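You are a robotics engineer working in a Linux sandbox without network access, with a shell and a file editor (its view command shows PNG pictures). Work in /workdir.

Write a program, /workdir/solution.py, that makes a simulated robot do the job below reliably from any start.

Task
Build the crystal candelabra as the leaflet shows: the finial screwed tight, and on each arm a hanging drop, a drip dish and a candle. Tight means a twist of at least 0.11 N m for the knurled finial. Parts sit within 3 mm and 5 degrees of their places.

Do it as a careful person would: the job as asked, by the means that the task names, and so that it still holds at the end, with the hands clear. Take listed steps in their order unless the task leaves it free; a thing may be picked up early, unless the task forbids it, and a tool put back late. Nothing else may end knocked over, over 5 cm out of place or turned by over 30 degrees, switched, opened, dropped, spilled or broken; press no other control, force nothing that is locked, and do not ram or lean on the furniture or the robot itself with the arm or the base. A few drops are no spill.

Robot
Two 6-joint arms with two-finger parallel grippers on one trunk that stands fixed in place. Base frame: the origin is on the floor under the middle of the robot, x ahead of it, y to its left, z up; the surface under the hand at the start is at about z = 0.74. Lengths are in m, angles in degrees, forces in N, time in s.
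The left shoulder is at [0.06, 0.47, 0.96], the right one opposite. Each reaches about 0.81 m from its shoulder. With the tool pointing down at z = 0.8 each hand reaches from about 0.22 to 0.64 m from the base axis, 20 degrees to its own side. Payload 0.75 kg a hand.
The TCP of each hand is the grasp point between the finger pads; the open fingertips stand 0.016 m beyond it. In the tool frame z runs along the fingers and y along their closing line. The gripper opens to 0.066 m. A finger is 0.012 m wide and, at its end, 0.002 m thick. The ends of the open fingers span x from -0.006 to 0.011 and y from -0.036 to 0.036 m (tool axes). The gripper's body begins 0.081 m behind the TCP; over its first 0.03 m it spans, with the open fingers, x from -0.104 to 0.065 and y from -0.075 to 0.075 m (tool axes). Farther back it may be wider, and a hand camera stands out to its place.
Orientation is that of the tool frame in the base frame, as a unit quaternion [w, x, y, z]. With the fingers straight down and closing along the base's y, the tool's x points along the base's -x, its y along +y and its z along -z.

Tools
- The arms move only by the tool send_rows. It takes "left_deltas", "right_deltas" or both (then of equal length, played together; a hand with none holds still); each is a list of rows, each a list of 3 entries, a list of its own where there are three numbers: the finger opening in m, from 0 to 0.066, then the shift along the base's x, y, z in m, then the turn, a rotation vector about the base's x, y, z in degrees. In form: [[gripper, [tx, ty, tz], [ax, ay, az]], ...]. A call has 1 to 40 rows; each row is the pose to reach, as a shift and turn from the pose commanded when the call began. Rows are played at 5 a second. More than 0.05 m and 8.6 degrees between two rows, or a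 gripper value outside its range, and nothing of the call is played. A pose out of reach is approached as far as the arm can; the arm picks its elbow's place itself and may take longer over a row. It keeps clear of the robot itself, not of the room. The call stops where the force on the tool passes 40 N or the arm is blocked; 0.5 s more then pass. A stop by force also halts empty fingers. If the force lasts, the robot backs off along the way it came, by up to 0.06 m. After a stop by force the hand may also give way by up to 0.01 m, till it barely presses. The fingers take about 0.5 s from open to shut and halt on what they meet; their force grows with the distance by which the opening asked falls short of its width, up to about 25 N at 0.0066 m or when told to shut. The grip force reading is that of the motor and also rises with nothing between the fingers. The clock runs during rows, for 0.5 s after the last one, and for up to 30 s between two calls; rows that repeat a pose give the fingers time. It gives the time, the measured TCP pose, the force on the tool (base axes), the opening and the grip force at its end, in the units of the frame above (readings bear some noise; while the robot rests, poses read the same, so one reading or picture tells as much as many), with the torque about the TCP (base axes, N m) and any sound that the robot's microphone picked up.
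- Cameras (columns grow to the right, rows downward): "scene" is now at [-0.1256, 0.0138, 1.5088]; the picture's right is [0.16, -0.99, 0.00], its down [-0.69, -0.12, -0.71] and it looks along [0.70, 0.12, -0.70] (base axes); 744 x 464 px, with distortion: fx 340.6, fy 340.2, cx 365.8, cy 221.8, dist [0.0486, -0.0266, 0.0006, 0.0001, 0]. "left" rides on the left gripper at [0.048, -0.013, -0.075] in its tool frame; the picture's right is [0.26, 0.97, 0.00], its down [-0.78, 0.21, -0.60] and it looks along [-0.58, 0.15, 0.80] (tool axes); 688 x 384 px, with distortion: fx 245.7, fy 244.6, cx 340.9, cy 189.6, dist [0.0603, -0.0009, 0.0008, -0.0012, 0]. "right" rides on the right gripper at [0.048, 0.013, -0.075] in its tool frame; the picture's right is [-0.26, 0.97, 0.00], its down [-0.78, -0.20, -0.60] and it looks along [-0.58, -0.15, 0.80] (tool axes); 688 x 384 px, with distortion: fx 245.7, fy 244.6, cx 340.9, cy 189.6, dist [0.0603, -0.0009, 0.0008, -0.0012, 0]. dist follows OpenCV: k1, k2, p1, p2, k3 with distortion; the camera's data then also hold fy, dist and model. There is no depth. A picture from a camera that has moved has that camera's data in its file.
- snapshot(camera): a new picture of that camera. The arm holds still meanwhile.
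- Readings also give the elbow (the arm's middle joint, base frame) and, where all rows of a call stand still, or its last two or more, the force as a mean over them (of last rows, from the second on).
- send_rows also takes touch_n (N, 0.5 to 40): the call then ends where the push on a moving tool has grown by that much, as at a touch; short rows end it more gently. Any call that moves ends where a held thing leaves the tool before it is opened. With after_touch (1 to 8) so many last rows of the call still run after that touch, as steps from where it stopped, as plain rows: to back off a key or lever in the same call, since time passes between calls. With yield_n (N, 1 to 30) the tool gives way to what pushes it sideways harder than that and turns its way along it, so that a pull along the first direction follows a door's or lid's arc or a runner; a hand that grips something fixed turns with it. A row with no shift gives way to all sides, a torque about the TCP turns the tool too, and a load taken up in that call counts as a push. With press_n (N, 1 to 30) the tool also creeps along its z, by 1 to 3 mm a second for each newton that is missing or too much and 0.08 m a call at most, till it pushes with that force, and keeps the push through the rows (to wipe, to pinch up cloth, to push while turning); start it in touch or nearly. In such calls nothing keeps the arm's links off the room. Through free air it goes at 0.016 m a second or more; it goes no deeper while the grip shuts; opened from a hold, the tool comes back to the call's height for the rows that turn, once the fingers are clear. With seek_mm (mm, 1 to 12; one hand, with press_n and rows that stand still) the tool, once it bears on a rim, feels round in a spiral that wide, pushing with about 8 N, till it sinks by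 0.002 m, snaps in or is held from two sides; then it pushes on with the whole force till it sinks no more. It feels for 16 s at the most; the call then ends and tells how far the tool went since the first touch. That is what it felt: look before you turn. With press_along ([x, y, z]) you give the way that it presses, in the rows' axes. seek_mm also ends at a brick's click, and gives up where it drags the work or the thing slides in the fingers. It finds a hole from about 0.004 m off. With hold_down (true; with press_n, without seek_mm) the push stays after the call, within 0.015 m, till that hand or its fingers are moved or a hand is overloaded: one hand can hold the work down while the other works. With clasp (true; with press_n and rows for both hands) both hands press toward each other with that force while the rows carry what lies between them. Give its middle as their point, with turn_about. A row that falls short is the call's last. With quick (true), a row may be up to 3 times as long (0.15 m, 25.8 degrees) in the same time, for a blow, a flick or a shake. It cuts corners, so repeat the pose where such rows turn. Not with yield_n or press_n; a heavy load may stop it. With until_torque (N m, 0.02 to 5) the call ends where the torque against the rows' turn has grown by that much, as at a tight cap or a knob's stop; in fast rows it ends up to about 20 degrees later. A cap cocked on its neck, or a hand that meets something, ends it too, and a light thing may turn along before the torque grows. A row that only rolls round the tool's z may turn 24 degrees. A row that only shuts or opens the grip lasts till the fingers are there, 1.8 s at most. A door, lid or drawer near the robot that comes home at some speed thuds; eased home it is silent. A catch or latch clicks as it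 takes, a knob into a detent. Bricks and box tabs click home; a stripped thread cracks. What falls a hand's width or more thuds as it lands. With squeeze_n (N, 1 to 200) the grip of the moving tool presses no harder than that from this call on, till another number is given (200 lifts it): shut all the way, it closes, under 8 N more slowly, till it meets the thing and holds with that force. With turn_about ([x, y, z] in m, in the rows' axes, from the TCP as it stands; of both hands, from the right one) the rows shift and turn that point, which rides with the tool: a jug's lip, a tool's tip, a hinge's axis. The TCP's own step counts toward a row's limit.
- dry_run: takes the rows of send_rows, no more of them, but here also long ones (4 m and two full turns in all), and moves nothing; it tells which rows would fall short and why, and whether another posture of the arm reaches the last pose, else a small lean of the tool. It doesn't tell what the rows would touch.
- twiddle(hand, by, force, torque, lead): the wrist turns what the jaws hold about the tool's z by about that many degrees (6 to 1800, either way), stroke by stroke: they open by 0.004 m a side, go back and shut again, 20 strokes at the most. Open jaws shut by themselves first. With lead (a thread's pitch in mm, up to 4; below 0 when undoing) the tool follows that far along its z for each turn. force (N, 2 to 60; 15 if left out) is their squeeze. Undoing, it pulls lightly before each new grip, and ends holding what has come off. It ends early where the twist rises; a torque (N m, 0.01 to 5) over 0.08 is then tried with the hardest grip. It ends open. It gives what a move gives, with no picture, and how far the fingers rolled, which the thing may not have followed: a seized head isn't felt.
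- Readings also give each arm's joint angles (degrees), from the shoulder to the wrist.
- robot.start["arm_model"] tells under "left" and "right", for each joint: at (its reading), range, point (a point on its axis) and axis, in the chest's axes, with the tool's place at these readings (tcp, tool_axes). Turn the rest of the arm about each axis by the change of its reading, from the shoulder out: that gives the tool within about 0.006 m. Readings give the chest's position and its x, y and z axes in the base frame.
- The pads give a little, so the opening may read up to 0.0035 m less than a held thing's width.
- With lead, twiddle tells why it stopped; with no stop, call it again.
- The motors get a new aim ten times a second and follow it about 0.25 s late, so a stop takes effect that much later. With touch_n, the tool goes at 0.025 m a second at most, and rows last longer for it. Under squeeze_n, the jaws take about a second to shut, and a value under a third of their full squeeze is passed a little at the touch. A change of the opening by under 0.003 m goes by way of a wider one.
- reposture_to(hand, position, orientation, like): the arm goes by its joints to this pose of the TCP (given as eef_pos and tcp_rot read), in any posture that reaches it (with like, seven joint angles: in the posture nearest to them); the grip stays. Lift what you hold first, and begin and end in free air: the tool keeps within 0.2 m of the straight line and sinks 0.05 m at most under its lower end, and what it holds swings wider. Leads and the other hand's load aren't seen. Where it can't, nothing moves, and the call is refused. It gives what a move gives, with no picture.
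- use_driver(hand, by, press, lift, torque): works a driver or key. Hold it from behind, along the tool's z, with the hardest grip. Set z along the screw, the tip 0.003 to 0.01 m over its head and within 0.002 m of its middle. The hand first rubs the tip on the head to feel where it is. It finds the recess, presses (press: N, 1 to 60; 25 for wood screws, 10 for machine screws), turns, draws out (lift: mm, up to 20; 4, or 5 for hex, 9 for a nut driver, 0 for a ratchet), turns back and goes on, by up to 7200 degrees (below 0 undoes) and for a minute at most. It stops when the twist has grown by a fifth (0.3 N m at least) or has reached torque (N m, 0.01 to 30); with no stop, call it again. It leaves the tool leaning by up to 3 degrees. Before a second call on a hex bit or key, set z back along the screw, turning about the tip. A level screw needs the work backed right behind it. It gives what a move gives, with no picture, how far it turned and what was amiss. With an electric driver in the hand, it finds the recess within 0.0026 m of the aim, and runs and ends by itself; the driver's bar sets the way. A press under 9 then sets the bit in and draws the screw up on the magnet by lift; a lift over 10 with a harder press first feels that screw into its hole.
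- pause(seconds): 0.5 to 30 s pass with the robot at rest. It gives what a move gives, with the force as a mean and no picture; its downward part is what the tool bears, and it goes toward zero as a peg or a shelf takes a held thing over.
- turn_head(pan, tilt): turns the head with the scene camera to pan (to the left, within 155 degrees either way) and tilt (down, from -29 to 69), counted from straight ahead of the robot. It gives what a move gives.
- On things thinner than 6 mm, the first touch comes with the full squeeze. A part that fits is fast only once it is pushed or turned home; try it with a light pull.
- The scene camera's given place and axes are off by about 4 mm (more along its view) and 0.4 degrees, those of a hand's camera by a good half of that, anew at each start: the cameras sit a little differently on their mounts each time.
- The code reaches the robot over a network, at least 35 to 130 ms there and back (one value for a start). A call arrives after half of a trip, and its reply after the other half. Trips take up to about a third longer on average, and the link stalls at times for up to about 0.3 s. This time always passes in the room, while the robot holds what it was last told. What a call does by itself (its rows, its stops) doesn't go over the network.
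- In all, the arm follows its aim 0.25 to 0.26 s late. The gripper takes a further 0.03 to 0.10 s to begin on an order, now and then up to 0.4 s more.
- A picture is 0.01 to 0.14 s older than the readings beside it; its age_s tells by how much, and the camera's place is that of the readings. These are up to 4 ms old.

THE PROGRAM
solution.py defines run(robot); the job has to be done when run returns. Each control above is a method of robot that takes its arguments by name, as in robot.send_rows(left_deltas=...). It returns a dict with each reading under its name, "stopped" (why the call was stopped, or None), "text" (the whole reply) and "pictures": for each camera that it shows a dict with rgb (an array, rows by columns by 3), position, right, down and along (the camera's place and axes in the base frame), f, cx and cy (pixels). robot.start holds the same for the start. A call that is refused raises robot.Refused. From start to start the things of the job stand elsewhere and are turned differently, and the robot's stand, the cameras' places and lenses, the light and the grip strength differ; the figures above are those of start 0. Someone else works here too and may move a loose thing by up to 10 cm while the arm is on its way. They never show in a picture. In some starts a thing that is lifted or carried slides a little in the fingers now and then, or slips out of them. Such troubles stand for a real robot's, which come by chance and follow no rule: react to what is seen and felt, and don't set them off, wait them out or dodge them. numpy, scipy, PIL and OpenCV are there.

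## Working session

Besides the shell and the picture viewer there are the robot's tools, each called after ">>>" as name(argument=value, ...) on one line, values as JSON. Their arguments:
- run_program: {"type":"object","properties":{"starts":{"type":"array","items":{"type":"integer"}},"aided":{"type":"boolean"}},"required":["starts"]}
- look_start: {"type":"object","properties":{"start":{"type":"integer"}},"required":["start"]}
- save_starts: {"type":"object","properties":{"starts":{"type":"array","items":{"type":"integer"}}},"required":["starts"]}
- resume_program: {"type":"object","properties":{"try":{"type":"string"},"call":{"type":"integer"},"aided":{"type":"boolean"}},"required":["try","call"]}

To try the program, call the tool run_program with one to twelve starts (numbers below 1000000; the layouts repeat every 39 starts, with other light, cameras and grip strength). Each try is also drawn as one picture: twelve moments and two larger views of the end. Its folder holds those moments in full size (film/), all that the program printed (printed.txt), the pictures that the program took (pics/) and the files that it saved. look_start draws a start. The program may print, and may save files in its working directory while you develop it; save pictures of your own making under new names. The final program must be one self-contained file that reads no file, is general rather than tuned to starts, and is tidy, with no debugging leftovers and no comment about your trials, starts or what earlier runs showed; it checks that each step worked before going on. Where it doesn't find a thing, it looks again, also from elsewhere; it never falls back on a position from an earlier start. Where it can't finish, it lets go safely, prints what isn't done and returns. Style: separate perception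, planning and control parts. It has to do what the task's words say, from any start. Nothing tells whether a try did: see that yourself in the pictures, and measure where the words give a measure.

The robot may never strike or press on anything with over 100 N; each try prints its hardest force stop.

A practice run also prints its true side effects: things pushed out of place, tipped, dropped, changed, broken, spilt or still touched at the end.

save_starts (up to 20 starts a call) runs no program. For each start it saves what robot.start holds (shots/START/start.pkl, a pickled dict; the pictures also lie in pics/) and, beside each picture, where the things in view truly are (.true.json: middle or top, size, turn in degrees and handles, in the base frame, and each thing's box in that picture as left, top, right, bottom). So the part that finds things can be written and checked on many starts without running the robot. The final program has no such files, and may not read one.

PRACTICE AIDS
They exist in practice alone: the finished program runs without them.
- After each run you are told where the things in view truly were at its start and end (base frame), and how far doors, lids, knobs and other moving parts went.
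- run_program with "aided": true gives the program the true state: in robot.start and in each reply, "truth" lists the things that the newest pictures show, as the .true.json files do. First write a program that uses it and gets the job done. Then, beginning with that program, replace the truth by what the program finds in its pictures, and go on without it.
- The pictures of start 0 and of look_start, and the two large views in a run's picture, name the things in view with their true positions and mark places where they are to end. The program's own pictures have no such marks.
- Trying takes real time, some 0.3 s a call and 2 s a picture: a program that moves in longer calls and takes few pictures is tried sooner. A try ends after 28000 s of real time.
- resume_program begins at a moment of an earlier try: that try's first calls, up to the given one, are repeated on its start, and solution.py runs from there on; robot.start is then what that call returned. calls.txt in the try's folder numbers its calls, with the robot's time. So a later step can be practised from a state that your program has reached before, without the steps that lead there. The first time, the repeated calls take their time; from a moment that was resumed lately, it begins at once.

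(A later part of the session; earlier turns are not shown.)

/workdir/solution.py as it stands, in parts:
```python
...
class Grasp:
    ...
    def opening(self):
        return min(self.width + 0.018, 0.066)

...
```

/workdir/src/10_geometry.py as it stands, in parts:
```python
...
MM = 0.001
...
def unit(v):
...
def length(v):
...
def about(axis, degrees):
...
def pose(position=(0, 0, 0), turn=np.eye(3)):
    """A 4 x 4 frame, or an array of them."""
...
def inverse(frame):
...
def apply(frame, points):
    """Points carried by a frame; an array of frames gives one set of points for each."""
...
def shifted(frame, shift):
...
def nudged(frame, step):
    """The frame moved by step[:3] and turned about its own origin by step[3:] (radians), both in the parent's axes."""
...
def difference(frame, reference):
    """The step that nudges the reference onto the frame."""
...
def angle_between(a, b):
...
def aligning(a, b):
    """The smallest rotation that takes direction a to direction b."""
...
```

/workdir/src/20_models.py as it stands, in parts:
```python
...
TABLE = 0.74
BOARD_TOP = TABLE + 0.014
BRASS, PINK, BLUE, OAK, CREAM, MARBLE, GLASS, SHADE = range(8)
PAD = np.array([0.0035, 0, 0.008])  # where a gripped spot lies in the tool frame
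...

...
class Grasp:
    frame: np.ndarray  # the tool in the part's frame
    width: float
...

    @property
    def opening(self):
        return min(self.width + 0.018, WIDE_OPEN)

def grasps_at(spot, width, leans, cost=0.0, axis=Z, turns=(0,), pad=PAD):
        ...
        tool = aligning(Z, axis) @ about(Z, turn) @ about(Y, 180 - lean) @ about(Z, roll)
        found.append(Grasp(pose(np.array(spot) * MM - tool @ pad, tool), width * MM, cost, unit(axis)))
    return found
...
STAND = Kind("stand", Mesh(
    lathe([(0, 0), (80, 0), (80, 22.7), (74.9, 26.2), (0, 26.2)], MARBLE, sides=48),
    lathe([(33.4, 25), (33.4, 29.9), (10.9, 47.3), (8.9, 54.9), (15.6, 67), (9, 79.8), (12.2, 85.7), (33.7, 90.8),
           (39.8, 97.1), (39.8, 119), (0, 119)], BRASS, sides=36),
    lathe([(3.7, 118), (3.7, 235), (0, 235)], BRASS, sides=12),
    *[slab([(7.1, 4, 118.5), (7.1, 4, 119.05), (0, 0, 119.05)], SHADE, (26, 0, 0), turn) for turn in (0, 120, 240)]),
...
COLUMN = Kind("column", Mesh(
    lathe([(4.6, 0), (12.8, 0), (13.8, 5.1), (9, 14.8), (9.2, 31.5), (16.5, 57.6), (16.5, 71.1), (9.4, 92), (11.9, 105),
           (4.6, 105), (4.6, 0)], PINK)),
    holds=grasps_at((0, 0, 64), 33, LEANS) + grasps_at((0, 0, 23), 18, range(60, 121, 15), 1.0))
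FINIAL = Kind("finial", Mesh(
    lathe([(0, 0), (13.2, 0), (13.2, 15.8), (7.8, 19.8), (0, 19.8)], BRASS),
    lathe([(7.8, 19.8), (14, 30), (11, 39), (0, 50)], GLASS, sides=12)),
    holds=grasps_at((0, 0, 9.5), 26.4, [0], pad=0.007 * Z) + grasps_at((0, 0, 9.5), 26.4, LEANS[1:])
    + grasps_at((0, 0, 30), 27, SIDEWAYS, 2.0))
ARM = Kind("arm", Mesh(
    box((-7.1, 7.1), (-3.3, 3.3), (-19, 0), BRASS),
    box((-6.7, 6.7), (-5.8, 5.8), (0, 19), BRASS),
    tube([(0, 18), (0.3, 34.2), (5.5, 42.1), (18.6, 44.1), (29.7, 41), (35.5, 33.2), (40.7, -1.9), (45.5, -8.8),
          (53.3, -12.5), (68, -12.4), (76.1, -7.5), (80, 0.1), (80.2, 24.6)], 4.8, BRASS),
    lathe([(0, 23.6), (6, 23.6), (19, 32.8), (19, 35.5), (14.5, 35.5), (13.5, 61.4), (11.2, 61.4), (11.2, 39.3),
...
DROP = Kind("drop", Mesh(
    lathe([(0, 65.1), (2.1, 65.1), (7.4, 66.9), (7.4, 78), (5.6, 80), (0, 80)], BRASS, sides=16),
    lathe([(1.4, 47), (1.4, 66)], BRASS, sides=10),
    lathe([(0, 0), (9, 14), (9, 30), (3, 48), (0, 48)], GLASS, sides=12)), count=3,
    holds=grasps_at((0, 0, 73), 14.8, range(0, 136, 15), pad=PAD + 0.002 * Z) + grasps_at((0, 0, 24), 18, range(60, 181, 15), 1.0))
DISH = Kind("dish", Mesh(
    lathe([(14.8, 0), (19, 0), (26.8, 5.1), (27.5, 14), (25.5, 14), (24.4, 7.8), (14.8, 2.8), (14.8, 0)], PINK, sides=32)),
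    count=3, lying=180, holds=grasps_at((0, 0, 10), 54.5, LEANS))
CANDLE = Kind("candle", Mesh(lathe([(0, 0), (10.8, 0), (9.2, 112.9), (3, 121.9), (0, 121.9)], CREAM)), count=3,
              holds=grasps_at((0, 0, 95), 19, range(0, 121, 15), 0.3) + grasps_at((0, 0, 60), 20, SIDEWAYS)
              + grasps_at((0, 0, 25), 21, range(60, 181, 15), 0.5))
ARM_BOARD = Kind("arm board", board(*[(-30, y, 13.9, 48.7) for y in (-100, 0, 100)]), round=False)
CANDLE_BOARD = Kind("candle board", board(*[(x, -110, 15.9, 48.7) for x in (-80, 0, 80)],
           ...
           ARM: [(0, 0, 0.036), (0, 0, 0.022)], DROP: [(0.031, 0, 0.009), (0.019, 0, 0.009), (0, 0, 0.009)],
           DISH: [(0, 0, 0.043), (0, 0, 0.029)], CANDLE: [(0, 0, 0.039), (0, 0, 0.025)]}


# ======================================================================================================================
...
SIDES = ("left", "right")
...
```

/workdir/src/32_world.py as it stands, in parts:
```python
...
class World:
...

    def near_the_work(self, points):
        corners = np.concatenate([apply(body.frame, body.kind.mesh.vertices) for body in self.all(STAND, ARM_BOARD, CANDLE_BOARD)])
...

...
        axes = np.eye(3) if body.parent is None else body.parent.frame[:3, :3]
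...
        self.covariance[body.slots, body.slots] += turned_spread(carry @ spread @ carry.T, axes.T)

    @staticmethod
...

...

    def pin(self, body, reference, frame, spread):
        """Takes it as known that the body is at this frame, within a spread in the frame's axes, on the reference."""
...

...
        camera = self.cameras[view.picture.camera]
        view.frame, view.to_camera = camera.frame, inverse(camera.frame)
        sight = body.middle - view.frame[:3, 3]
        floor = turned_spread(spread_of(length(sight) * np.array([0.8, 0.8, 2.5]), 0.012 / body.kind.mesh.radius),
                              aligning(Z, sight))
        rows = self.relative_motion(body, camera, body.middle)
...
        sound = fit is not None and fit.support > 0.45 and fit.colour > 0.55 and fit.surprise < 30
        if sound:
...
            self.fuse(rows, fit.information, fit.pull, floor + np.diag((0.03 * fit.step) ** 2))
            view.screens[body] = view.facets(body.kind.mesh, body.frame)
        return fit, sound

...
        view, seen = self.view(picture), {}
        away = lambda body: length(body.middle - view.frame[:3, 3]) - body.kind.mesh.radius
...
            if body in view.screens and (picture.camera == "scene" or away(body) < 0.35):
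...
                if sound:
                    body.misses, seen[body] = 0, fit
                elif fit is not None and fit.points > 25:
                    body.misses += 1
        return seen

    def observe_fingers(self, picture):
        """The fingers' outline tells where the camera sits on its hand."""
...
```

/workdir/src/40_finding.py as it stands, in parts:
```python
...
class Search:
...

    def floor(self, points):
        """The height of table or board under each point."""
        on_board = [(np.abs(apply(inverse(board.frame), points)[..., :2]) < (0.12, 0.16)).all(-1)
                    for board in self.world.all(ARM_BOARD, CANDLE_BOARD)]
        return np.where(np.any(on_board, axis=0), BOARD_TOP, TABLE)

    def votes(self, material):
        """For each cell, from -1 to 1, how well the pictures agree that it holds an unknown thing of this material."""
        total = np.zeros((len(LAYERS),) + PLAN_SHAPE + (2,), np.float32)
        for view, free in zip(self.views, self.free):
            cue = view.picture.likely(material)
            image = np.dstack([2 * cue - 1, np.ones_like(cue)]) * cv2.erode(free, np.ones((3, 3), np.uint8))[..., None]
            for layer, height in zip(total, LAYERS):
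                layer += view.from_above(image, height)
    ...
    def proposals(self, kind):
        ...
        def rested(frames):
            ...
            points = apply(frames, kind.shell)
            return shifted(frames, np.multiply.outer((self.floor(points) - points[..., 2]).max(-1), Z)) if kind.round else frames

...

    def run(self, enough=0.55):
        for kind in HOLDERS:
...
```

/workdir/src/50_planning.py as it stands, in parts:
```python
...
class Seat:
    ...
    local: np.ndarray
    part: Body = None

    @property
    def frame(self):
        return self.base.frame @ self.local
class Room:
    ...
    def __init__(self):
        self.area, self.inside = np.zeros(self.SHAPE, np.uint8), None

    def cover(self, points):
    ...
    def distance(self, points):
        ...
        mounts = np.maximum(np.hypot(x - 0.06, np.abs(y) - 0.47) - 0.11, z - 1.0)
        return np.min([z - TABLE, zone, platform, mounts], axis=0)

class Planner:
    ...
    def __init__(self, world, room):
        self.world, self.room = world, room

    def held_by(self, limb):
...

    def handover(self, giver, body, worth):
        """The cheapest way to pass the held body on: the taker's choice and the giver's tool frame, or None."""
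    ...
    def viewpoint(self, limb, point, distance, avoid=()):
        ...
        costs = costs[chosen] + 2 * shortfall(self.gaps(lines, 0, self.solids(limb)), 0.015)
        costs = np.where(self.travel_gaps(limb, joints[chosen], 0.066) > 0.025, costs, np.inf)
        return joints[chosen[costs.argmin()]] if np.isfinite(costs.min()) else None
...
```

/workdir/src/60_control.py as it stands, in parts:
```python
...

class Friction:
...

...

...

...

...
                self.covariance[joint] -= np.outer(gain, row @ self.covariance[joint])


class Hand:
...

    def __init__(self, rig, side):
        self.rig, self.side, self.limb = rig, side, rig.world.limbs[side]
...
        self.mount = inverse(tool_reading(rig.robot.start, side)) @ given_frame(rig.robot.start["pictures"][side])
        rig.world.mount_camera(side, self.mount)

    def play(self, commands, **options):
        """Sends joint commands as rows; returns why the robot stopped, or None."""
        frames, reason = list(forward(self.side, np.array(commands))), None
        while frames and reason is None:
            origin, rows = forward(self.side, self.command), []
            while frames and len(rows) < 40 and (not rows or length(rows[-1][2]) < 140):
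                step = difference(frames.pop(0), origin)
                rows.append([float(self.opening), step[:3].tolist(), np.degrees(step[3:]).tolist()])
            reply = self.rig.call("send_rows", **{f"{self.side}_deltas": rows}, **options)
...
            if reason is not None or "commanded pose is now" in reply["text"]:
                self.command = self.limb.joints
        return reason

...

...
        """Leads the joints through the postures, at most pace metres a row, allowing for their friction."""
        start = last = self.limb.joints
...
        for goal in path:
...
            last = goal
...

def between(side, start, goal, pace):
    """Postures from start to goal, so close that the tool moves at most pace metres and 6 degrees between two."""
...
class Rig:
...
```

```bash
cd /workdir
python - <<'E'
p='src/60_control.py'; s=open(p).read()
a=s.index("class Friction:"); b=s.index("class Hand:")
s=s[:a]+'''class Friction:
    """Where each joint comes to rest: off its command by a bias, and short of it by a dead band. Learns as it goes."""

    def __init__(self, side):
        self.side, self.learnt = side, np.zeros((6, 2))
        self.covariance = np.tile(np.diag([0.15, 0.06]) ** 2, (6, 1, 1))

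    def values(self, joints):
        tool = forward(self.side, joints)
        reach = length((tool[:3, 3] - HAND / 2 * tool[:3, 2] - shoulder(self.side))[:2])
        bands = np.array([0.17, 0.4 + 1.6 * reach, 0.45, 0.18, 0.27, 0.18])
        return np.array([0, 2.7 * reach, 0.4, 0, 0, 0]) + self.learnt[:, 0], bands * (1 + np.clip(self.learnt[:, 1], -0.4, 0.4))

    def lead(self, joints, directions=0):
        """How far beyond its goal the command must lie for joints that move in these directions."""
        biases, bands = self.values(joints)
        return directions * bands - biases

    def learn(self, joints, directions, leads, travel):
        surprises, bands = leads - self.lead(joints, directions), self.values(joints)[1]
        for joint, band in enumerate(bands):
            self.covariance[joint] += np.diag([0.2 * band, 0.05]) ** 2 * (0.02 + min(travel / 30, 2))
            if directions[joint] and abs(surprises[joint]) < 0.5 + band:
                row = np.array([-1, directions[joint] * band])
                gain = self.covariance[joint] @ row / (row @ self.covariance[joint] @ row + 0.07 ** 2)
                self.learnt[joint] += gain * surprises[joint]
                self.covariance[joint] -= np.outer(gain, row @ self.covariance[joint])


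'''+s[b:]
a=s.index("class Hand:"); b=s.index("def between(")
s=s[:a]+'''class Hand:
    """Moves one arm along joint paths and to precise frames, and works its gripper."""

    def __init__(self, rig, side):
        self.rig, self.side, self.limb = rig, side, rig.world.limbs[side]
        self.command, self.opening, self.friction = self.limb.joints, WIDE_OPEN, Friction(side)
        self.mount = inverse(tool_reading(rig.robot.start, side)) @ given_frame(rig.robot.start["pictures"][side])
        rig.world.mount_camera(side, self.mount)

    def play(self, commands, **options):
        """Sends joint commands as rows; returns why the robot stopped, or None."""
        frames, reason = list(forward(self.side, np.array(commands))), None
        while frames and reason is None:
            origin, rows = forward(self.side, self.command), []
            while frames and len(rows) < 40 and (not rows or length(rows[-1][2]) < 140):
                step = difference(frames.pop(0), origin)
                rows.append([float(self.opening), step[:3].tolist(), np.degrees(step[3:]).tolist()])
            reply = self.rig.call("send_rows", **{f"{self.side}_deltas": rows}, **options)
            self.command, reason = commands[-len(frames) - 1], reply["stopped"]
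            if reason is not None or "commanded pose is now" in reply["text"]:
                self.command = self.limb.joints
        return reason

    def jump(self, joints):
        """Goes through free air by an absolute command, after which the command is known for sure."""
        tool = forward(self.side, joints)
        self.rig.call("reposture_to", hand=self.side, position=tool[:3, 3].tolist(), like=np.insert(joints, 2, 0).tolist(),
                      orientation=np.roll(Rotation.from_matrix(tool[:3, :3]).as_quat(), 1).tolist())
        self.command = joints

    def follow(self, path, pace=0.035, free=True):
        """Leads the joints through the postures, at most pace metres a row, allowing for their friction."""
        start = last = self.limb.joints
        commands, directions, runs, lead = [self.command], np.zeros(6), np.zeros(6), self.friction.lead
        for goal in path:
            way = np.where(np.abs(goal - last) > 0.01, np.sign(goal - last), directions)
            if (way != directions).any():
                commands += between(self.side, commands[-1], last + lead(last, 0.8 * way), 0.04)
            runs, directions = np.where(way == directions, runs, 0) + np.abs(goal - last), way
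            commands += between(self.side, last + lead(last, way), goal + lead(goal, way), pace)
            last = goal
        reason = self.play(commands[1:] + commands[-1:] * 2 + [last + lead(last)])
        if reason is not None:
            raise Setback(f"the {self.side} arm stopped: {reason}")
        if free:
            moved = directions * (self.limb.joints - last) + runs > 0.05
            self.friction.learn(last, directions * moved, commands[-1] - self.limb.joints, np.abs(last - start).max())

    def slide(self, tool, pace=0.008, free=True):
        """Moves the true tool along a straight line to this frame."""
        start = self.limb.frame
        step = difference(tool, start)
        count = 1 + int(max(length(step[:3]) / 0.016, length(step[3:]) / 0.1))
        path, room = self.limb.joints_for(np.array([nudged(start, step * k / count) for k in range(1, count + 1)]))
        if room.min() < -3.5 or np.abs(np.diff(np.r_[[self.limb.joints], path], axis=0)).max() > 30:
            raise Setback(f"the {self.side} arm cannot reach along the line")
        self.follow(path, pace, free)

    def miss(self, tool, point=PAD):
        """How far a point of the tool is from where it would be with the tool at that frame."""
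        return apply(self.limb.frame, point) - apply(tool, point)

    def settle(self, tool, tolerance, point=PAD, loose=np.zeros(3)):
        """Brings a point of the tool to its place; errors along the loose direction count less."""
        for _ in range(4):
            error = self.miss(tool, point)
            if length(error - 0.7 * loose * (error @ loose)) < tolerance and length(difference(self.limb.frame, tool)[3:]) < 0.014:
                return
            self.slide(tool)

    def haul(self, shift):
        """Moves the command on against a load; the arm follows as far as the load lets it."""
        goal, room = joints_for(self.side, shifted(forward(self.side, self.command), shift))
        if room < -3.5:
            raise Setback(f"the {self.side} arm cannot pull any farther")
        return self.play(between(self.side, self.command, goal, 0.007))

    def rest(self):
        """Takes the pull off the joints, so that nothing springs when the fingers open."""
        self.play(between(self.side, self.command, self.limb.joints + self.friction.lead(self.limb.joints), 0.02))

    def grip(self, opening, **options):
        self.opening = opening
        self.play([self.command] * 2, **options)


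'''+s[b:]
open(p,'w').write(s)

p='src/20_models.py'; s=open(p).read()
s=s.replace("PAD = np.array([0.0035, 0, 0.008])  # where a gripped spot lies in the tool frame","PAD = np.array([0.0035, 0, 0.008])  # where a gripped spot lies in the tool frame\nWIDE_OPEN = 0.066")
s=s.replace("min(self.width + 0.018, 0.066)","min(self.width + 0.018, WIDE_OPEN)")
s=s.replace("""    width: float
    cost: float
""","""    width: float
    cost: float = 0.0
    axis: np.ndarray = None  # the way in which the gripped stretch runs, in the part's frame
""")
s=s.replace("tool @ pad, tool), width * MM, cost))","tool @ pad, tool), width * MM, cost, unit(axis)))")
open(p,'w').write(s)

p='src/32_world.py'; s=open(p).read()
a=s.index("    def loosen("); b=s.index("    def pin(")
s=s[:a]+'''    def loosen(self, body, spread):
        """The body may have moved on its parent by that much, in the room's axes and about its middle."""
        axes = np.eye(3) if body.parent is None else body.parent.frame[:3, :3]
        carry = lever(body.frame[:3, 3] - body.middle)
        self.covariance[body.slots, body.slots] += turned_spread(carry @ spread @ carry.T, axes.T)

    @staticmethod
    def slip(body, limb, shift, turn):
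        """The spread of a slip in the fingers, given in the tool's axes at the pads, as loosen takes it."""
        carry = lever(body.middle - apply(limb.frame, PAD))
        return carry @ turned_spread(spread_of(shift, turn), limb.frame[:3, :3]) @ carry.T

    def grip(self, limb, body, grasp):
        """The shutting fingers have drawn the gripped stretch into their middle plane, and now carry the body."""
        self.attach(body, limb)
        self.loosen(body, self.slip(body, limb, [0.6, 2.5, 0.6], [3, 1.5, 2.5]))
        spot, closing = apply(body.frame @ grasp.frame, PAD), limb.frame[:3, 1]
        axis = body.frame[:3, :3] @ grasp.axis
        rows = block_diag(closing, np.cross(axis, closing)) @ self.relative_motion(body, limb, spot)
        information = np.diag([0.0004 ** -2, 0.02 ** -2])
        self.fuse(rows, information, information @ [closing @ (limb.frame[:3, 3] - spot), -closing @ axis], 0)

'''+s[b:]
a=s.index("    def measure("); b=s.index("    def observe_fingers(")
s=s[:a]+'''    def measure(self, view, body, slack=np.zeros((6, 6))):
        """Fits a body that may have moved by the slack, and learns from a sound fit. Returns the fit and whether it was."""
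        camera = self.cameras[view.picture.camera]
        view.frame, view.to_camera = camera.frame, inverse(camera.frame)
        sight = body.middle - view.frame[:3, 3]
        floor = turned_spread(spread_of(length(sight) * np.array([0.8, 0.8, 2.5]), 0.012 / body.kind.mesh.radius),
                              aligning(Z, sight))
        rows = self.relative_motion(body, camera, body.middle)
        spread = rows @ self.covariance @ rows.T + 4 * floor
        fit = fit_model(body.kind, body.frame, spread + slack, [view], body)
        sound = fit is not None and fit.support > 0.45 and fit.colour > 0.55 and fit.surprise < 30
        if sound:
            if fit.step @ fit.information @ np.linalg.solve(np.eye(6) + spread @ fit.information, fit.step) > 12:
                self.loosen(body, slack)
            self.fuse(rows, fit.information, fit.pull, floor + np.diag((0.03 * fit.step) ** 2))
            view.screens[body] = view.facets(body.kind.mesh, body.frame)
        return fit, sound

    def observe(self, picture, slacks={}):
        """Learns from a fresh picture: the stand first, then the others, nearest first and those with a slack last."""
        view, seen = self.view(picture), {}
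        away = lambda body: length(body.middle - view.frame[:3, 3]) - body.kind.mesh.radius
        for body in sorted(self.bodies, key=lambda body: (body in slacks, body.kind is not STAND, away(body))):
            if body in view.screens and (picture.camera == "scene" or away(body) < 0.35):
                fit, sound = self.measure(view, body, slacks.get(body, np.zeros((6, 6))))
                if not sound and body in slacks:
                    fit, sound = self.measure(view, body, 12 * slacks[body])
                if sound:
                    body.misses, seen[body] = 0, fit
                elif fit is not None and fit.points > 25:
                    body.misses += 1
        return seen

'''+s[b:]
open(p,'w').write(s)
E
sed -n 1,200p src/50_planning.py | grep -n "def \|^class "
```

```text
13:def backed(tools, distance):
17:def shortfall(value, wanted):
23:class Choice:
32:class Seat:
40:    def frame(self):
44:class Room:
48:    def __init__(self):
51:    def cover(self, points):
57:    def distance(self, points):
66:class Planner:
69:    def __init__(self, world, room):
72:    def held_by(self, limb):
75:    def solids(self, limb, skip=()):
79:    def gaps(centres, radii, solids, room=None):
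91:    def arm_gaps(self, limb, joints, opening, solids):
97:    def travel_gaps(self, limb, joints, opening):
109:    def other(self, limb):
112:    def route(self, limb, goal, opening):
128:        def clear(a, b, margin):
152:    def rate(self, limb, grasps, frame, kind, stages, solids):
173:    def best_spins(self, limb, grasps, costs, tools, seat=None):
176:    def pickings(self, limb, body):
178:        def stages(tools):
183:    def placings(self, limb, kind, grasps, seats, skip=()):
187:            def stages(tools):
194:    def worth(self, kind, seats, skip):
```

```bash
cd /workdir && python - <<'E'
p='src/50_planning.py'; s=open(p).read()
a=s.index("    def placings("); b=s.index("    def handover(")
s=s[:a]+'''    def placings(self, limb, kind, grasps, seats, solids):
        """For each grasp, the best way to put a part held so onto one of the seats."""
        options = []
        for seat in seats:
            def stages(tools):
                return ([tools, backed(tools, 0.02), backed(tools, 0.05)]
                        + [shifted(tools, seat.frame[:3, :3] @ offset) for offset in WAYS_IN[kind][::2]])
            costs, tools = self.rate(limb, grasps, seat.frame, kind, stages, solids)
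            if kind is FINIAL:  # it is screwed on by the wrist's roll
                costs = np.where(tools[..., 2, 2] < -np.cos(np.radians(10)), costs, np.inf)
            options.append(self.best_spins(limb, grasps, costs + seat.penalty, tools, seat))
        return [min(row, key=lambda choice: choice.cost) for row in zip(*options)]

    def worth(self, kind, seats, solids):
        """For each limb and grasp, the cost still to come once the part is held so, hand-overs included."""
        direct = {limb: np.array([choice.cost for choice in self.placings(limb, kind, kind.grasps, seats, solids)])
                  for limb in self.world.limbs.values()}
        worth = direct
        for _ in range(2):
            worth = {limb: np.minimum(direct[limb], HANDOVER_COST + kind.costs
                                      + np.where(kind.partners, worth[self.other(limb)], np.inf).min(1)) for limb in direct}
        return worth

    def best_picks(self, bodies, seats):
        """Ways to take up one of these loose parts for one of the seats, if any, as (choice, body), the cheapest first."""
        kind, options = bodies[0].kind, []
        worth = self.worth(kind, seats, self.solids(skip=bodies if len(bodies) == 1 else ())) if seats else {}
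        for body, limb in itertools.product(bodies, self.world.limbs.values()):
            for choice, later in zip(self.pickings(limb, body), worth.get(limb, kind.costs)):
                choice.cost += later + self.grudge(choice, body)
                if np.isfinite(choice.cost):
                    options.append((choice, body))
        return sorted(options, key=lambda option: option[0].cost)

    def grudge(self, choice, body):
        """A cost for each earlier failure with much the same tool frame on this kind of part."""
        return sum(1.5 for kind, tool in self.failures if kind is body.kind and length(tool[:3, 3] - choice.tool[:3, 3]) < 0.02
                   and tool[:3, 2] @ choice.tool[:3, 2] > 0.95 and abs(tool[:3, 1] @ choice.tool[:3, 1]) > 0.9)

    def outlook(self, frame):
        """How hard the hardest seats would be to reach with the stand at this frame."""
        stand = Body(STAND, frame)
        solids = [(body.kind, body.frame) for body in self.world.all(ARM_BOARD, CANDLE_BOARD, CANDLE)]
        solids += [(STAND, frame), (COLUMN, frame @ SEATS[COLUMN])]
        if self.gaps(apply(frame @ np.array(SOCKETS), ARM.shell), 0, solids[:-2]).min() < 0.02:
            return np.inf

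        def cost(kind, local):
            return min(choice.cost for limb in self.world.limbs.values()
                       for choice in self.placings(limb, kind, kind.grasps, [Seat(kind, stand, local)], solids))
        total = 3 * cost(FINIAL, SEATS[FINIAL])
        solids += [(ARM, frame @ socket) for socket in SOCKETS]
        return total + sum(cost(kind, socket @ SEATS[kind]) for kind in (DROP, DISH) for socket in SOCKETS)

    def in_the_way(self, stand, goal):
        """The loose parts that the stand would meet on its way to the goal."""
        track = np.linspace(stand.frame[:2, 3], goal[:2, 3], 12)
        return [body for body in self.world.all(*PARTS) if body.parent is None
                and np.linalg.norm(apply(body.frame, body.kind.shell)[:, None, :2] - track, axis=-1)[:, 1:].min() < FOOT + 0.006]

    def stand_goal(self, stand):
        """Where the stand should be for all seats to be within easy reach; None if it will do where it is."""
        here = self.outlook(stand.frame)
        if here < 9:
            return None
        boards = self.world.all(ARM_BOARD, CANDLE_BOARD)
        front = max(0.245, min(apply(board.frame, board.kind.mesh.vertices)[:, 0].min() for board in boards))
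        shifts = np.array(list(itertools.product(np.arange(-0.27, 0.01, 0.015), np.arange(-0.15, 0.151, 0.015), [0])))
        places = stand.frame[:3, 3] + shifts
        tracks = stand.frame[:3, 3] + shifts[:, None] * np.linspace(0.25, 1, 7)[:, None]
        beside = np.min([np.linalg.norm(np.maximum(np.abs(apply(inverse(board.frame), tracks)[..., :2]) - BOARD_HALF, 0),
                                        axis=-1).min(1) for board in boards], axis=0) - FOOT
        reach = np.min([np.linalg.norm((places - shoulder(side))[:, :2], axis=1) for side in SIDES], axis=0)
        effort = 5 * np.linalg.norm(shifts, axis=1) + 3 * shortfall(beside, 0.025) + 20 * np.maximum(0.36 - places[:, 0], 0)
        guess = effort + 80 * np.maximum(reach - 0.535, 0) + 25 * np.maximum(places[:, 0] - 0.36, 0)
        chosen = np.flatnonzero((beside > 0.008) & (places[:, 0] - FOOT > front))
        options = [(here - 2.5, None)]
        for k in chosen[np.argsort(guess[chosen])][:24:3]:
            goal = shifted(stand.frame, shifts[k])
            options.append((self.outlook(goal) + effort[k] + 2 * len(self.in_the_way(stand, goal)), goal))
        return min(options, key=lambda option: option[0])[1]

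    def stand_holds(self, stand, goal):
        """Ways to grip the stand's stem that last all the way to the goal, the cheapest first."""
        shift, options = goal[:3, 3] - stand.frame[:3, 3], []

        def stages(tools):
            return [tools, backed(tools, STANDOFF), shifted(tools, shift / 2), shifted(tools, shift + 0.03 * unit(shift)),
                    backed(shifted(tools, shift), STANDOFF)]
        for limb in self.world.limbs.values():
            costs, tools = self.rate(limb, STAND.grasps, stand.frame, STAND, stages, self.solids(skip=[stand]))
            options += self.best_spins(limb, STAND.grasps, costs, tools)
        for choice in options:
            choice.cost += self.grudge(choice, stand)
        return sorted([choice for choice in options if np.isfinite(choice.cost)], key=lambda choice: choice.cost)

    def resting_places(self, limb, body, shun):
        """Tool frames that set the held body down, turned as it is, on free spots away from the shunned points."""
        points = apply(body.frame, body.kind.shell)
        shifts = np.array(list(itertools.product(*[np.arange(-0.3, 0.31, 0.03)] * 2, [0])))
        shifts = shifts[(np.linalg.norm((body.middle + shifts)[:, None, :2] - shun[:, :2], axis=-1) > 0.19).all(1)
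                        & self.world.on_the_table(points + shifts[:, None]).all(1)]
        floors = self.world.floor(points + shifts[:, None])
        shifts[:, 2] = floors.max(1) + 0.002 - points[:, 2].min()
        shifts = shifts[np.ptp(floors, axis=1) == 0]
        joints, room = limb.joints_for(shifted(limb.frame, shifts))
        shifts, joints = shifts[room > 8], joints[room > 8]
        if not len(shifts):
            return []
        solids = self.solids(limb)
        costs = (np.linalg.norm(shifts, axis=1) + shortfall(self.gaps(points + shifts[:, None] + 0.02 * Z, 0, solids), 0.02)
                 + shortfall(self.arm_gaps(limb, joints, WIDE_OPEN, solids), 0.008))
        return list(shifted(limb.frame, shifts[np.argsort(costs)[:5]]))

'''+s[b:]
s=s.replace("""    part: Body = None

""","""    part: Body = None
    penalty: float = 0.0

""")
s=s.replace("""        self.world, self.room = world, room
""","""        self.world, self.room, self.failures = world, room, []
""")
s=s.replace("""    def solids(self, limb, skip=()):
        return [(body.kind, body.frame) for body in self.world.bodies if body.parent is not limb and body not in skip]""",
"""    def solids(self, limb=None, skip=()):
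        return [(body.kind, body.frame) for body in self.world.bodies if body not in skip and body.root is not limb]""")
s=s.replace("""        self.area, self.inside = np.zeros(self.SHAPE, np.uint8), None
""","""        self.area, self.inside, self.floor = np.zeros(self.SHAPE, np.uint8), None, TABLE
""")
s=s.replace("return np.min([z - TABLE, zone,","return np.min([z - self.floor, zone,")
s=s.replace("joints[chosen], 0.066)","joints[chosen], WIDE_OPEN)")
open(p,'w').write(s)

p='src/20_models.py'; s=open(p).read()
s=s.replace("BOARD_TOP = TABLE + 0.014\n","BOARD_TOP, BOARD_HALF = TABLE + 0.014, np.array([0.12, 0.16])\nFOOT = 0.08  # the radius of the stand's marble foot\n")
open(p,'w').write(s)

p='src/40_finding.py'; s=open(p).read()
a=s.index("    def floor(self, points):"); b=s.index("    def votes(")
s=s[:a]+s[b:]
s=s.replace("self.floor(","self.world.floor(")
s=s.replace('''    def run(self, enough=0.55):''','''    def unexplained(self):
        """Spots that have the colour of a missing part."""
        materials = {kind.material for kind in PARTS if self.world.missing(kind)}
        return [spot for material in sorted(materials) for spot in self.spots(self.votes(material), 3)]

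    def run(self, enough):''')
open(p,'w').write(s)

p='src/32_world.py'; s=open(p).read()
s=s.replace('''    def near_the_work(self, points):''','''    def floor(self, points):
        """The height of table or board under each point."""
        on_board = [(np.abs(apply(inverse(board.frame), points)[..., :2]) < BOARD_HALF).all(-1)
                    for board in self.all(ARM_BOARD, CANDLE_BOARD)]
        return np.where(np.any(on_board, axis=0), BOARD_TOP, TABLE)

    def on_the_table(self, points):
        """Whether points are surely over the table: within the reach of both boards, front to back and side to side."""
        corners = np.array([apply(board.frame, board.kind.mesh.vertices)[:, :2] for board in self.all(ARM_BOARD, CANDLE_BOARD)])
        low, high = corners.min(1), corners.max(1)
        return ((points[..., :2] > (low[:, 0].max(), low[:, 1].min())) & (points[..., :2] < (high[:, 0].min(), high[:, 1].max()))).all(-1)

    def near_the_work(self, points):''')
open(p,'w').write(s)
E
cat > src/70_skills.py <<'E'


# ======================================================================================================================
# Skills: looking, taking, passing on and putting
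# ======================================================================================================================

LOOSE = spread_of([3, 3, 1], [2, 2, 4])  # how far a loose thing may have shifted unnoticed
SLIP = [2.5, 0.3, 2.5], [0.7, 6, 3]  # and a held thing in the fingers
HEADROOM = 0.13  # the height of parts that have not been found yet
PUSHES = {COLUMN: 0.004, ARM: 0.012, DROP: 0.001, DISH: 0.003, CANDLE: 0.012}  # how far past the seat the arm aims


def parked(side):
    outward = -handedness(side)
    return joints_for(side, pose((0.26, 0.48 * outward, 1.1), about(Z, 10 * outward) @ about(Y, 170)))[0]


class Skills:
    """Each skill looks, plans and moves, checks its result, and raises a Setback if that is not as it should be."""

    def __init__(self, robot):
        self.rig = Rig(robot)
        self.world, self.hands, self.room = self.rig.world, self.rig.hands, Room()
        self.planner = Planner(self.world, self.room)
        self.lost_at = []

    def other(self, hand):
        return self.hands[self.planner.other(hand.limb).side]

    def load(self, hand):
        return self.planner.held_by(hand.limb)

    # Moving

    def go(self, hand, joints, opening=None):
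        """Goes to a posture on a free way; the empty fingers may change their opening meanwhile."""
        path = self.planner.route(hand.limb, joints, max(hand.limb.opening, opening or 0))
        if path is None:
            raise Setback(f"the {hand.side} arm finds no free way")
        hand.opening = hand.opening if opening is None else opening
        hand.follow(path)

    def park(self, hand):
        if np.abs(hand.limb.joints - parked(hand.side)).max() > 4:
            self.go(hand, parked(hand.side))

    def go_first(self, moves):
        """Makes the first of the moves, each (hand, tool frame, opening), that has a free way; returns its index."""
        for index, (hand, tool, opening) in enumerate(moves):
            if self.load(self.other(hand)) is None:
                self.park(self.other(hand))
            joints = hand.limb.joints_for(tool)[0]
            if self.planner.route(hand.limb, joints, max(hand.limb.opening, opening or 0)) is not None:
                self.go(hand, joints, opening)
                return index
        raise Setback("no arm finds a free way there")

    def back_off(self, hand, tool):
        """A short straight retreat, as far as the arm gets."""
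        try:
            hand.slide(tool, 0.014, free=False)
        except Setback:
            hand.rest()

    # Looking

    def look(self, hand, *loose):
        """A picture from the hand's camera; held things and the named loose ones may have shifted."""
        slacks = {body: LOOSE for body in loose}
        slacks.update({body: self.world.slip(body, body.parent, *SLIP) for body in self.world.bodies
                       if isinstance(body.parent, Limb)})
        self.last_picture = self.rig.picture(hand.side)
        return self.world.observe(self.last_picture, slacks)

    def overview(self):
        for hand in self.hands.values():
            self.park(hand)
        picture = self.rig.picture("scene")
        self.world.observe(picture)
        return picture

    def inspect(self, point, distance, count, sights, *loose):
        """Pictures of a point from directions that are not among the earlier sights."""
        pictures = []
        for hand in sorted(self.hands.values(), key=lambda hand: length(shoulder(hand.side) - point)):
            while len(pictures) < count and self.load(hand) is None:
                self.park(self.other(hand))
                joints = self.planner.viewpoint(hand.limb, point, distance, sights)
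                if joints is None or self.planner.route(hand.limb, joints, WIDE_OPEN) is None:
                    break
                self.go(hand, joints, WIDE_OPEN)
                self.look(hand, *loose)
                pictures.append(self.last_picture)
                sights.append(unit(point - self.world.cameras[hand.side].frame[:3, 3]))
        return pictures

    def wake(self):
        """Lifts the arms out of the head camera's view, and finds the boards and the stand."""
        for side, hand in self.hands.items():
            self.world.observe_fingers(Picture(side, self.rig.robot.start["pictures"][side], self.world.postures()))
        for side, hand in self.hands.items():
            hand.follow([np.clip(hand.limb.joints - [0, 25, 0, 0, 0, 0], JOINT_LOW, JOINT_HIGH)], free=False)
            hand.jump(parked(side))
            self.room.cover(hand.limb.spheres(hand.limb.joints, WIDE_OPEN)[0])
        self.rig.call("turn_head", pan=7, tilt=45)
        picture = self.rig.picture("scene")
        view = self.world.view(picture)
        boards = find_boards(view)
        if not boards:
            raise Setback("the two boards are not to be seen")
        for kind, frame in boards:
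            self.world.add(kind, frame, spread_of([8, 8, 0.3], [0.1, 0.1, 2]))
        stand = self.world.add(STAND, find_stand(view), spread_of([8, 8, 0.3], [0.1, 0.1, 5]))
        stand.local = stand.local @ pose(turn=about(Z, socket_turn([view], stand)[0]))
        self.world.observe(picture)
        self.cover()
        return picture

    def cover(self):
        for body in self.world.bodies:
            self.room.cover(apply(body.frame, body.kind.mesh.vertices * ((2.5, 2.5, 1) if body.kind is STAND else 1)))

    def survey(self):
        """Pictures that cover the boards and the table beside them."""
        pictures = []
        for board, outward in zip(self.world.all(ARM_BOARD) + self.world.all(CANDLE_BOARD), (Y, -Y)):
            middle, sights = board.frame[:3, 3] + 0.03 * Z, []
            for offset in (0.1 * outward - 0.05 * X, 0.1 * outward + 0.07 * X, 0.05 * X - 0.04 * outward, -0.07 * X):
                pictures += self.inspect(middle + offset, 0.31, 1, sights)
        return pictures

    def hunt(self, pictures):
        """Looks for missing parts: where they were lost, then all over, then wherever their colour shows."""
        missing = lambda: any(self.world.missing(kind) for kind in PARTS)
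        self.room.floor, visited = TABLE + HEADROOM, []
        try:
            pictures = pictures or [self.overview()]
            for point in self.lost_at:
                pictures += self.inspect(np.r_[point[:2], TABLE + 0.03], 0.28, 3, [])
            if self.lost_at:
                Search(self.world, pictures).run(0.62)
            if missing():
                pictures += self.survey()
            for enough in (0.62, 0.6, 0.58, 0.56, 0.53, 0.5):
                search = Search(self.world, pictures[:1] + pictures[1:][-14:])
                search.run(enough)
                if not missing():
                    break
                spots = [spot for spot in search.unexplained() if sum(length(spot - old) < 0.05 for old in visited) < 2]
                if spots:
                    visited.append(min(spots, key=lambda spot: sum(length(spot - old) < 0.05 for old in visited)))
                    pictures += self.inspect(np.r_[visited[-1][:2], TABLE + 0.03], 0.24, 3, [])
        finally:
            self.room.floor, self.lost_at = TABLE, []
            self.cover()

    def lose(self, body, why):
        self.lost_at.append(body.middle)
        self.world.remove(body)
        raise Setback(f"the {body.kind.name} {why}")

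    # Taking

    def close_in(self, hand, body, choice):
        """From the standoff, brings the fingers round the body as it is seen from there, and shuts them."""
        relative = inverse(body.frame) @ choice.tool
        try:
            for back, tolerance in ((0.022, 0.003), (0, 0.0012)):
                if body not in self.look(hand, body) and body.misses and body.parent is None and body.kind is not STAND:
                    self.lose(body, "is no longer where it was")
                if length((body.frame @ relative - choice.tool)[:3, 3]) > 0.012 or abs(choice.tool[2, 2] - (body.frame @ relative)[2, 2]) > 0.15:
                    raise Setback(f"the {body.kind.name} does not lie as expected")
                hand.slide(backed(body.frame @ relative, back), 0.012)
                hand.settle(backed(body.frame @ relative, back), tolerance)
            hand.grip(0)
            if not -0.006 < hand.limb.opening - choice.grasp.width < 0.003:
                raise Setback(f"the fingers missed the {body.kind.name}")
        except Setback:
            if body in self.world.bodies:
                self.planner.failures.append((body.kind, choice.tool))
            self.let_go(hand, choice.grasp.opening)
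            raise
        hand.width = hand.limb.opening

    def let_go(self, hand, opening):
        hand.rest()
        hand.grip(opening)
        self.back_off(hand, backed(hand.limb.frame, 0.05))

    def take(self, bodies, seats):
        """Picks up one of the loose parts, in a way that suits one of the seats."""
        options = self.planner.best_picks(bodies, seats)[:8]
        choice, body = options[self.go_first([(self.hands[choice.limb.side], backed(choice.tool, STANDOFF), choice.grasp.opening)
                                              for choice, _ in options])]
        hand = self.hands[choice.limb.side]
        self.close_in(hand, body, choice)
        self.world.grip(hand.limb, body, choice.grasp)
        hand.slide(shifted(hand.limb.frame, LIFT * Z), free=False)
        self.check_load(hand)
        return hand

    def check_load(self, hand):
        """Makes sure that the hand still holds its part, and sees how."""
        body = self.load(hand)
        if hand.limb.opening < min(0.004, hand.width - 0.002) or (body not in self.look(hand) and body.misses > 1):
            self.lose(body, "has left the fingers")

    def pass_on(self, giver, worth):
        """Hands the held part to the other hand."""
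        taker, body = self.other(giver), self.load(giver)
        plan = self.planner.handover(giver.limb, body, worth[taker.limb])
        if plan is None:
            raise Setback(f"the {body.kind.name} cannot be handed over as it is held")
        choice, tool = plan
        relative = inverse(tool @ body.local) @ choice.tool
        self.go_first([(giver, tool, None)])
        self.check_load(giver)
        choice.tool = body.frame @ relative
        self.go_first([(taker, backed(choice.tool, STANDOFF), choice.grasp.opening)])
        self.close_in(taker, body, choice)
        self.world.grip(taker.limb, body, choice.grasp)
        self.let_go(giver, min(giver.width + 0.018, WIDE_OPEN))
        self.check_load(taker)
        self.park(giver)

    # Putting

    def set_down(self, hand, shun):
        """Puts the held part on a free spot."""
        body = self.load(hand)
        tools = self.planner.resting_places(hand.limb, body, shun)
        tool = tools[self.go_first([(hand, shifted(tool, 0.04 * Z), None) for tool in tools])]
        hand.slide(tool)
        self.release(hand, None)
        self.look(hand, body)

    def release(self, hand, parent):
        body = self.load(hand)
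        self.world.attach(body, parent)
        self.world.loosen(body, spread_of(1, 1.5))
        self.let_go(hand, min(hand.width + 0.018, WIDE_OPEN))

    def put(self, hand, choice):
        """Brings the held part onto its seat and lets go of it."""
        body, seat = self.load(hand), choice.seat
        spin = inverse(seat.frame) @ choice.tool @ body.local
        tool_at = lambda offset: seat.frame @ pose(offset) @ spin @ inverse(body.local)
        waiting, meeting = np.array(WAYS_IN[body.kind][:2])
        self.go_first([(hand, tool_at(waiting), None)])
        self.check_load(hand)
        try:
            for _ in range(3):
                hand.slide(tool_at(meeting))
                self.check_load(hand)
                if self.aim(hand, tool_at(meeting), body) < 0.0015:
                    break
            if body.kind is FINIAL:
                self.screw(hand, body, seat, tool_at)
            else:
                self.insert(hand, body, tool_at)
        except Setback:
            seat.penalty += 0.5
            if self.load(hand) is not None:
                self.back_off(hand, tool_at(meeting))
                self.back_off(hand, tool_at(waiting))
            raise
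        self.release(hand, seat.base)
        self.confirm(hand, body, seat)

    def aim(self, hand, tool, body):
        """Puts the tool at the frame with the part's leading end as the point that counts; returns how far off it was."""
        tip, way = apply(body.local, TIPS[body.kind]), unit(np.subtract(*WAYS_IN[body.kind][:2]))
        off = length(hand.miss(tool, tip))
        hand.settle(tool, 0.0005, tip, (tool @ body.local)[:3, :3] @ way if not body.kind.round else Z * way[2])
        return off

    def insert(self, hand, body, tool_at):
        """Goes a little way in, makes sure that the part has entered, and then goes on to the seat."""
        way = np.array(WAYS_IN[body.kind][1:] + [(0, 0, 0)])
        entered = way[0] + 0.011 * unit(way[1] - way[0])
        tip = apply(body.local, TIPS[body.kind])
        hand.slide(tool_at(entered), 0.003, free=False)
        if length(hand.miss(tool_at(entered), tip)) > 0.004:
            raise Setback(f"the {body.kind.name} does not go in")
        for offset in way[1:-1]:
            hand.slide(tool_at(offset), 0.004, free=False)
        hand.slide(tool_at(-PUSHES[body.kind] * Z), 0.006, free=False)
        if hand.miss(tool_at(way[-1]), tip)[2] > 0.004:
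            raise Setback(f"the {body.kind.name} sticks on its way in")

    def screw(self, hand, body, seat, tool_at):
        raise Setback("not yet")

    def confirm(self, hand, body, seat):
        """Looks whether the part sits where it belongs; if so the seat is filled."""
        self.look(hand, body)
        if not self.seated(body, seat):
            self.world.attach(body, None)
            raise Setback(f"the {body.kind.name} does not sit right")
        seat.part = body

    @staticmethod
    def seated(body, seat):
        return (not body.misses and length((body.frame - seat.frame)[:3, 3]) < 0.003
                and angle_between(body.frame[:3, 2], seat.frame[:3, 2]) < 5)

    def slide_stand(self, stand, goal):
        """Draws the stand over the table by its stem."""
        options = self.planner.stand_holds(stand, goal)[:8]
        choice = options[self.go_first([(self.hands[choice.limb.side], backed(choice.tool, STANDOFF), choice.grasp.opening)
                                        for choice in options])]
        hand = self.hands[choice.limb.side]
        self.close_in(hand, stand, choice)
        stem = apply(inverse(hand.limb.frame), apply(stand.frame @ choice.grasp.frame, PAD))
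        try:
            for _ in range(14):
                rest = (goal[:3, 3] - apply(hand.limb.frame, stem)) * [1, 1, 0]
                if length(rest) < 0.005 or hand.haul(unit(rest) * min(length(rest), 0.03)) or hand.limb.opening < hand.width - 0.004:
                    break
        finally:
            hand.rest()
            stand.local = pose(np.r_[apply(hand.limb.frame, stem)[:2], stand.local[2, 3]], stand.local[:3, :3])
            self.world.loosen(stand, spread_of([6, 6, 0.01], [0.01, 0.01, 10]))
            self.let_go(hand, choice.grasp.opening)
            self.find_sockets(stand)

    def find_sockets(self, stand):
        view = self.world.view(self.overview())
        stand.local = stand.local @ pose(turn=about(Z, socket_turn([view], stand)[0]))
        self.world.loosen(stand, spread_of([2, 2, 0.01], [0.01, 0.01, 4]))
        self.world.observe(view.picture)
        self.cover()
E
cat > src/80_job.py <<'E'


# ======================================================================================================================
# The job
# ======================================================================================================================


class Job:
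    """The leaflet's steps in their order. After a setback the same step starts again from what is then seen."""
    TRIES = 8

    def __init__(self, robot):
        self.skills = Skills(robot)
        self.world, self.planner = self.skills.world, self.skills.planner
        self.seats = {}

    @property
    def stand(self):
        return self.world.all(STAND)[0]

    def persist(self, action, done):
        """Repeats an action till it is done; gives up after too many setbacks in a row."""
        setbacks = 0
        while not done():
            try:
                self.take_stock()
                action()
            except Setback as setback:
                print(f"Trying again, as {setback}.")
                setbacks += 1
                if setbacks == self.TRIES:
                    raise

    def take_stock(self):
        """Notices parts that have left a hand, and looks for lost ones."""
        for hand in self.skills.hands.values():
            if self.skills.load(hand) is not None and hand.limb.opening < hand.width - 0.002:
                self.skills.check_load(hand)
        if self.skills.lost_at:
            self.skills.hunt([])

    def holder(self):
        return next((hand for hand in self.skills.hands.values() if self.skills.load(hand) is not None), None)

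    def bring_stand_near(self):
        """Slides the stand to where the hands reach all round it, once the way there is clear."""
        goal = self.planner.stand_goal(self.stand)

        def action():
            obstacles = self.planner.in_the_way(self.stand, goal)
            if self.holder() is not None:
                self.skills.set_down(self.holder(), np.linspace(self.stand.frame[:3, 3], goal[:3, 3], 4))
            elif obstacles:
                self.skills.take(obstacles[:1], [])
            else:
                self.skills.slide_stand(self.stand, goal)
        self.persist(action, lambda: goal is None or length((goal - self.stand.frame)[:2, 3]) < 0.015)

    def mount_next(self, kind):
        """One move toward filling a seat: take a part, hand it over, or put it in."""
        seats, hand = [seat for seat in self.seats[kind] if seat.part is None], self.holder()
        if hand is None:
            loose = [body for body in self.world.all(kind) if body.parent is None]
            if not loose:
                self.skills.hunt([])
                raise Setback(f"no loose {kind.name} was in sight")
            self.skills.take(loose, seats)
            return
        body, solids = self.skills.load(hand), self.planner.solids(hand.limb)
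        choice = self.planner.placings(hand.limb, kind, [Grasp(inverse(body.local), hand.width + 0.002)], seats, solids)[0]
        if choice.cost > HANDOVER_COST + 1:
            worth = self.planner.worth(kind, seats, solids)
            if choice.cost > HANDOVER_COST + 1 + worth[self.planner.other(hand.limb)].min():
                self.skills.pass_on(hand, worth)
                return
        self.skills.put(hand, choice)

    def mount(self, kind):
        if kind not in self.seats:
            if kind is ARM:
                self.seats[kind] = [Seat(kind, self.stand, socket) for socket in SOCKETS]
            else:
                bases = [self.stand] if kind in (COLUMN, FINIAL) else [seat.part for seat in self.seats[ARM]]
                self.seats[kind] = [Seat(kind, base, SEATS[kind]) for base in bases]
        self.persist(lambda: self.mount_next(kind), lambda: all(seat.part is not None for seat in self.seats[kind]))

    def prepare(self):
        self.skills.hunt([self.skills.wake()])

    def build(self):
        self.prepare()
        self.bring_stand_near()
        for kind in PARTS:
            self.mount(kind)


def run(robot):
    Job(robot).build()
E
python - <<'E'
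p='/workdir/src/20_models.py'; s=open(p).read()
s=s.replace("""           DISH: [(0, 0, 0.043), (0, 0, 0.029)], CANDLE: [(0, 0, 0.039), (0, 0, 0.025)]}
""","""           DISH: [(0, 0, 0.043), (0, 0, 0.029)], CANDLE: [(0, 0, 0.039), (0, 0, 0.025)]}
TIPS = {kind: np.zeros(3) for kind in PARTS} | {ARM: -0.019 * Z, DROP: 0.058 * Z}  # what meets the counterpart first
""")
open(p,'w').write(s)
p='/workdir/src/60_control.py'; s=open(p).read()
s=s.replace("""Friction(side)
""","""Friction(side)
        self.width = 0.0  # the opening when the fingers last shut on something
""")
open(p,'w').write(s)
E
```

```text
(no output)
```

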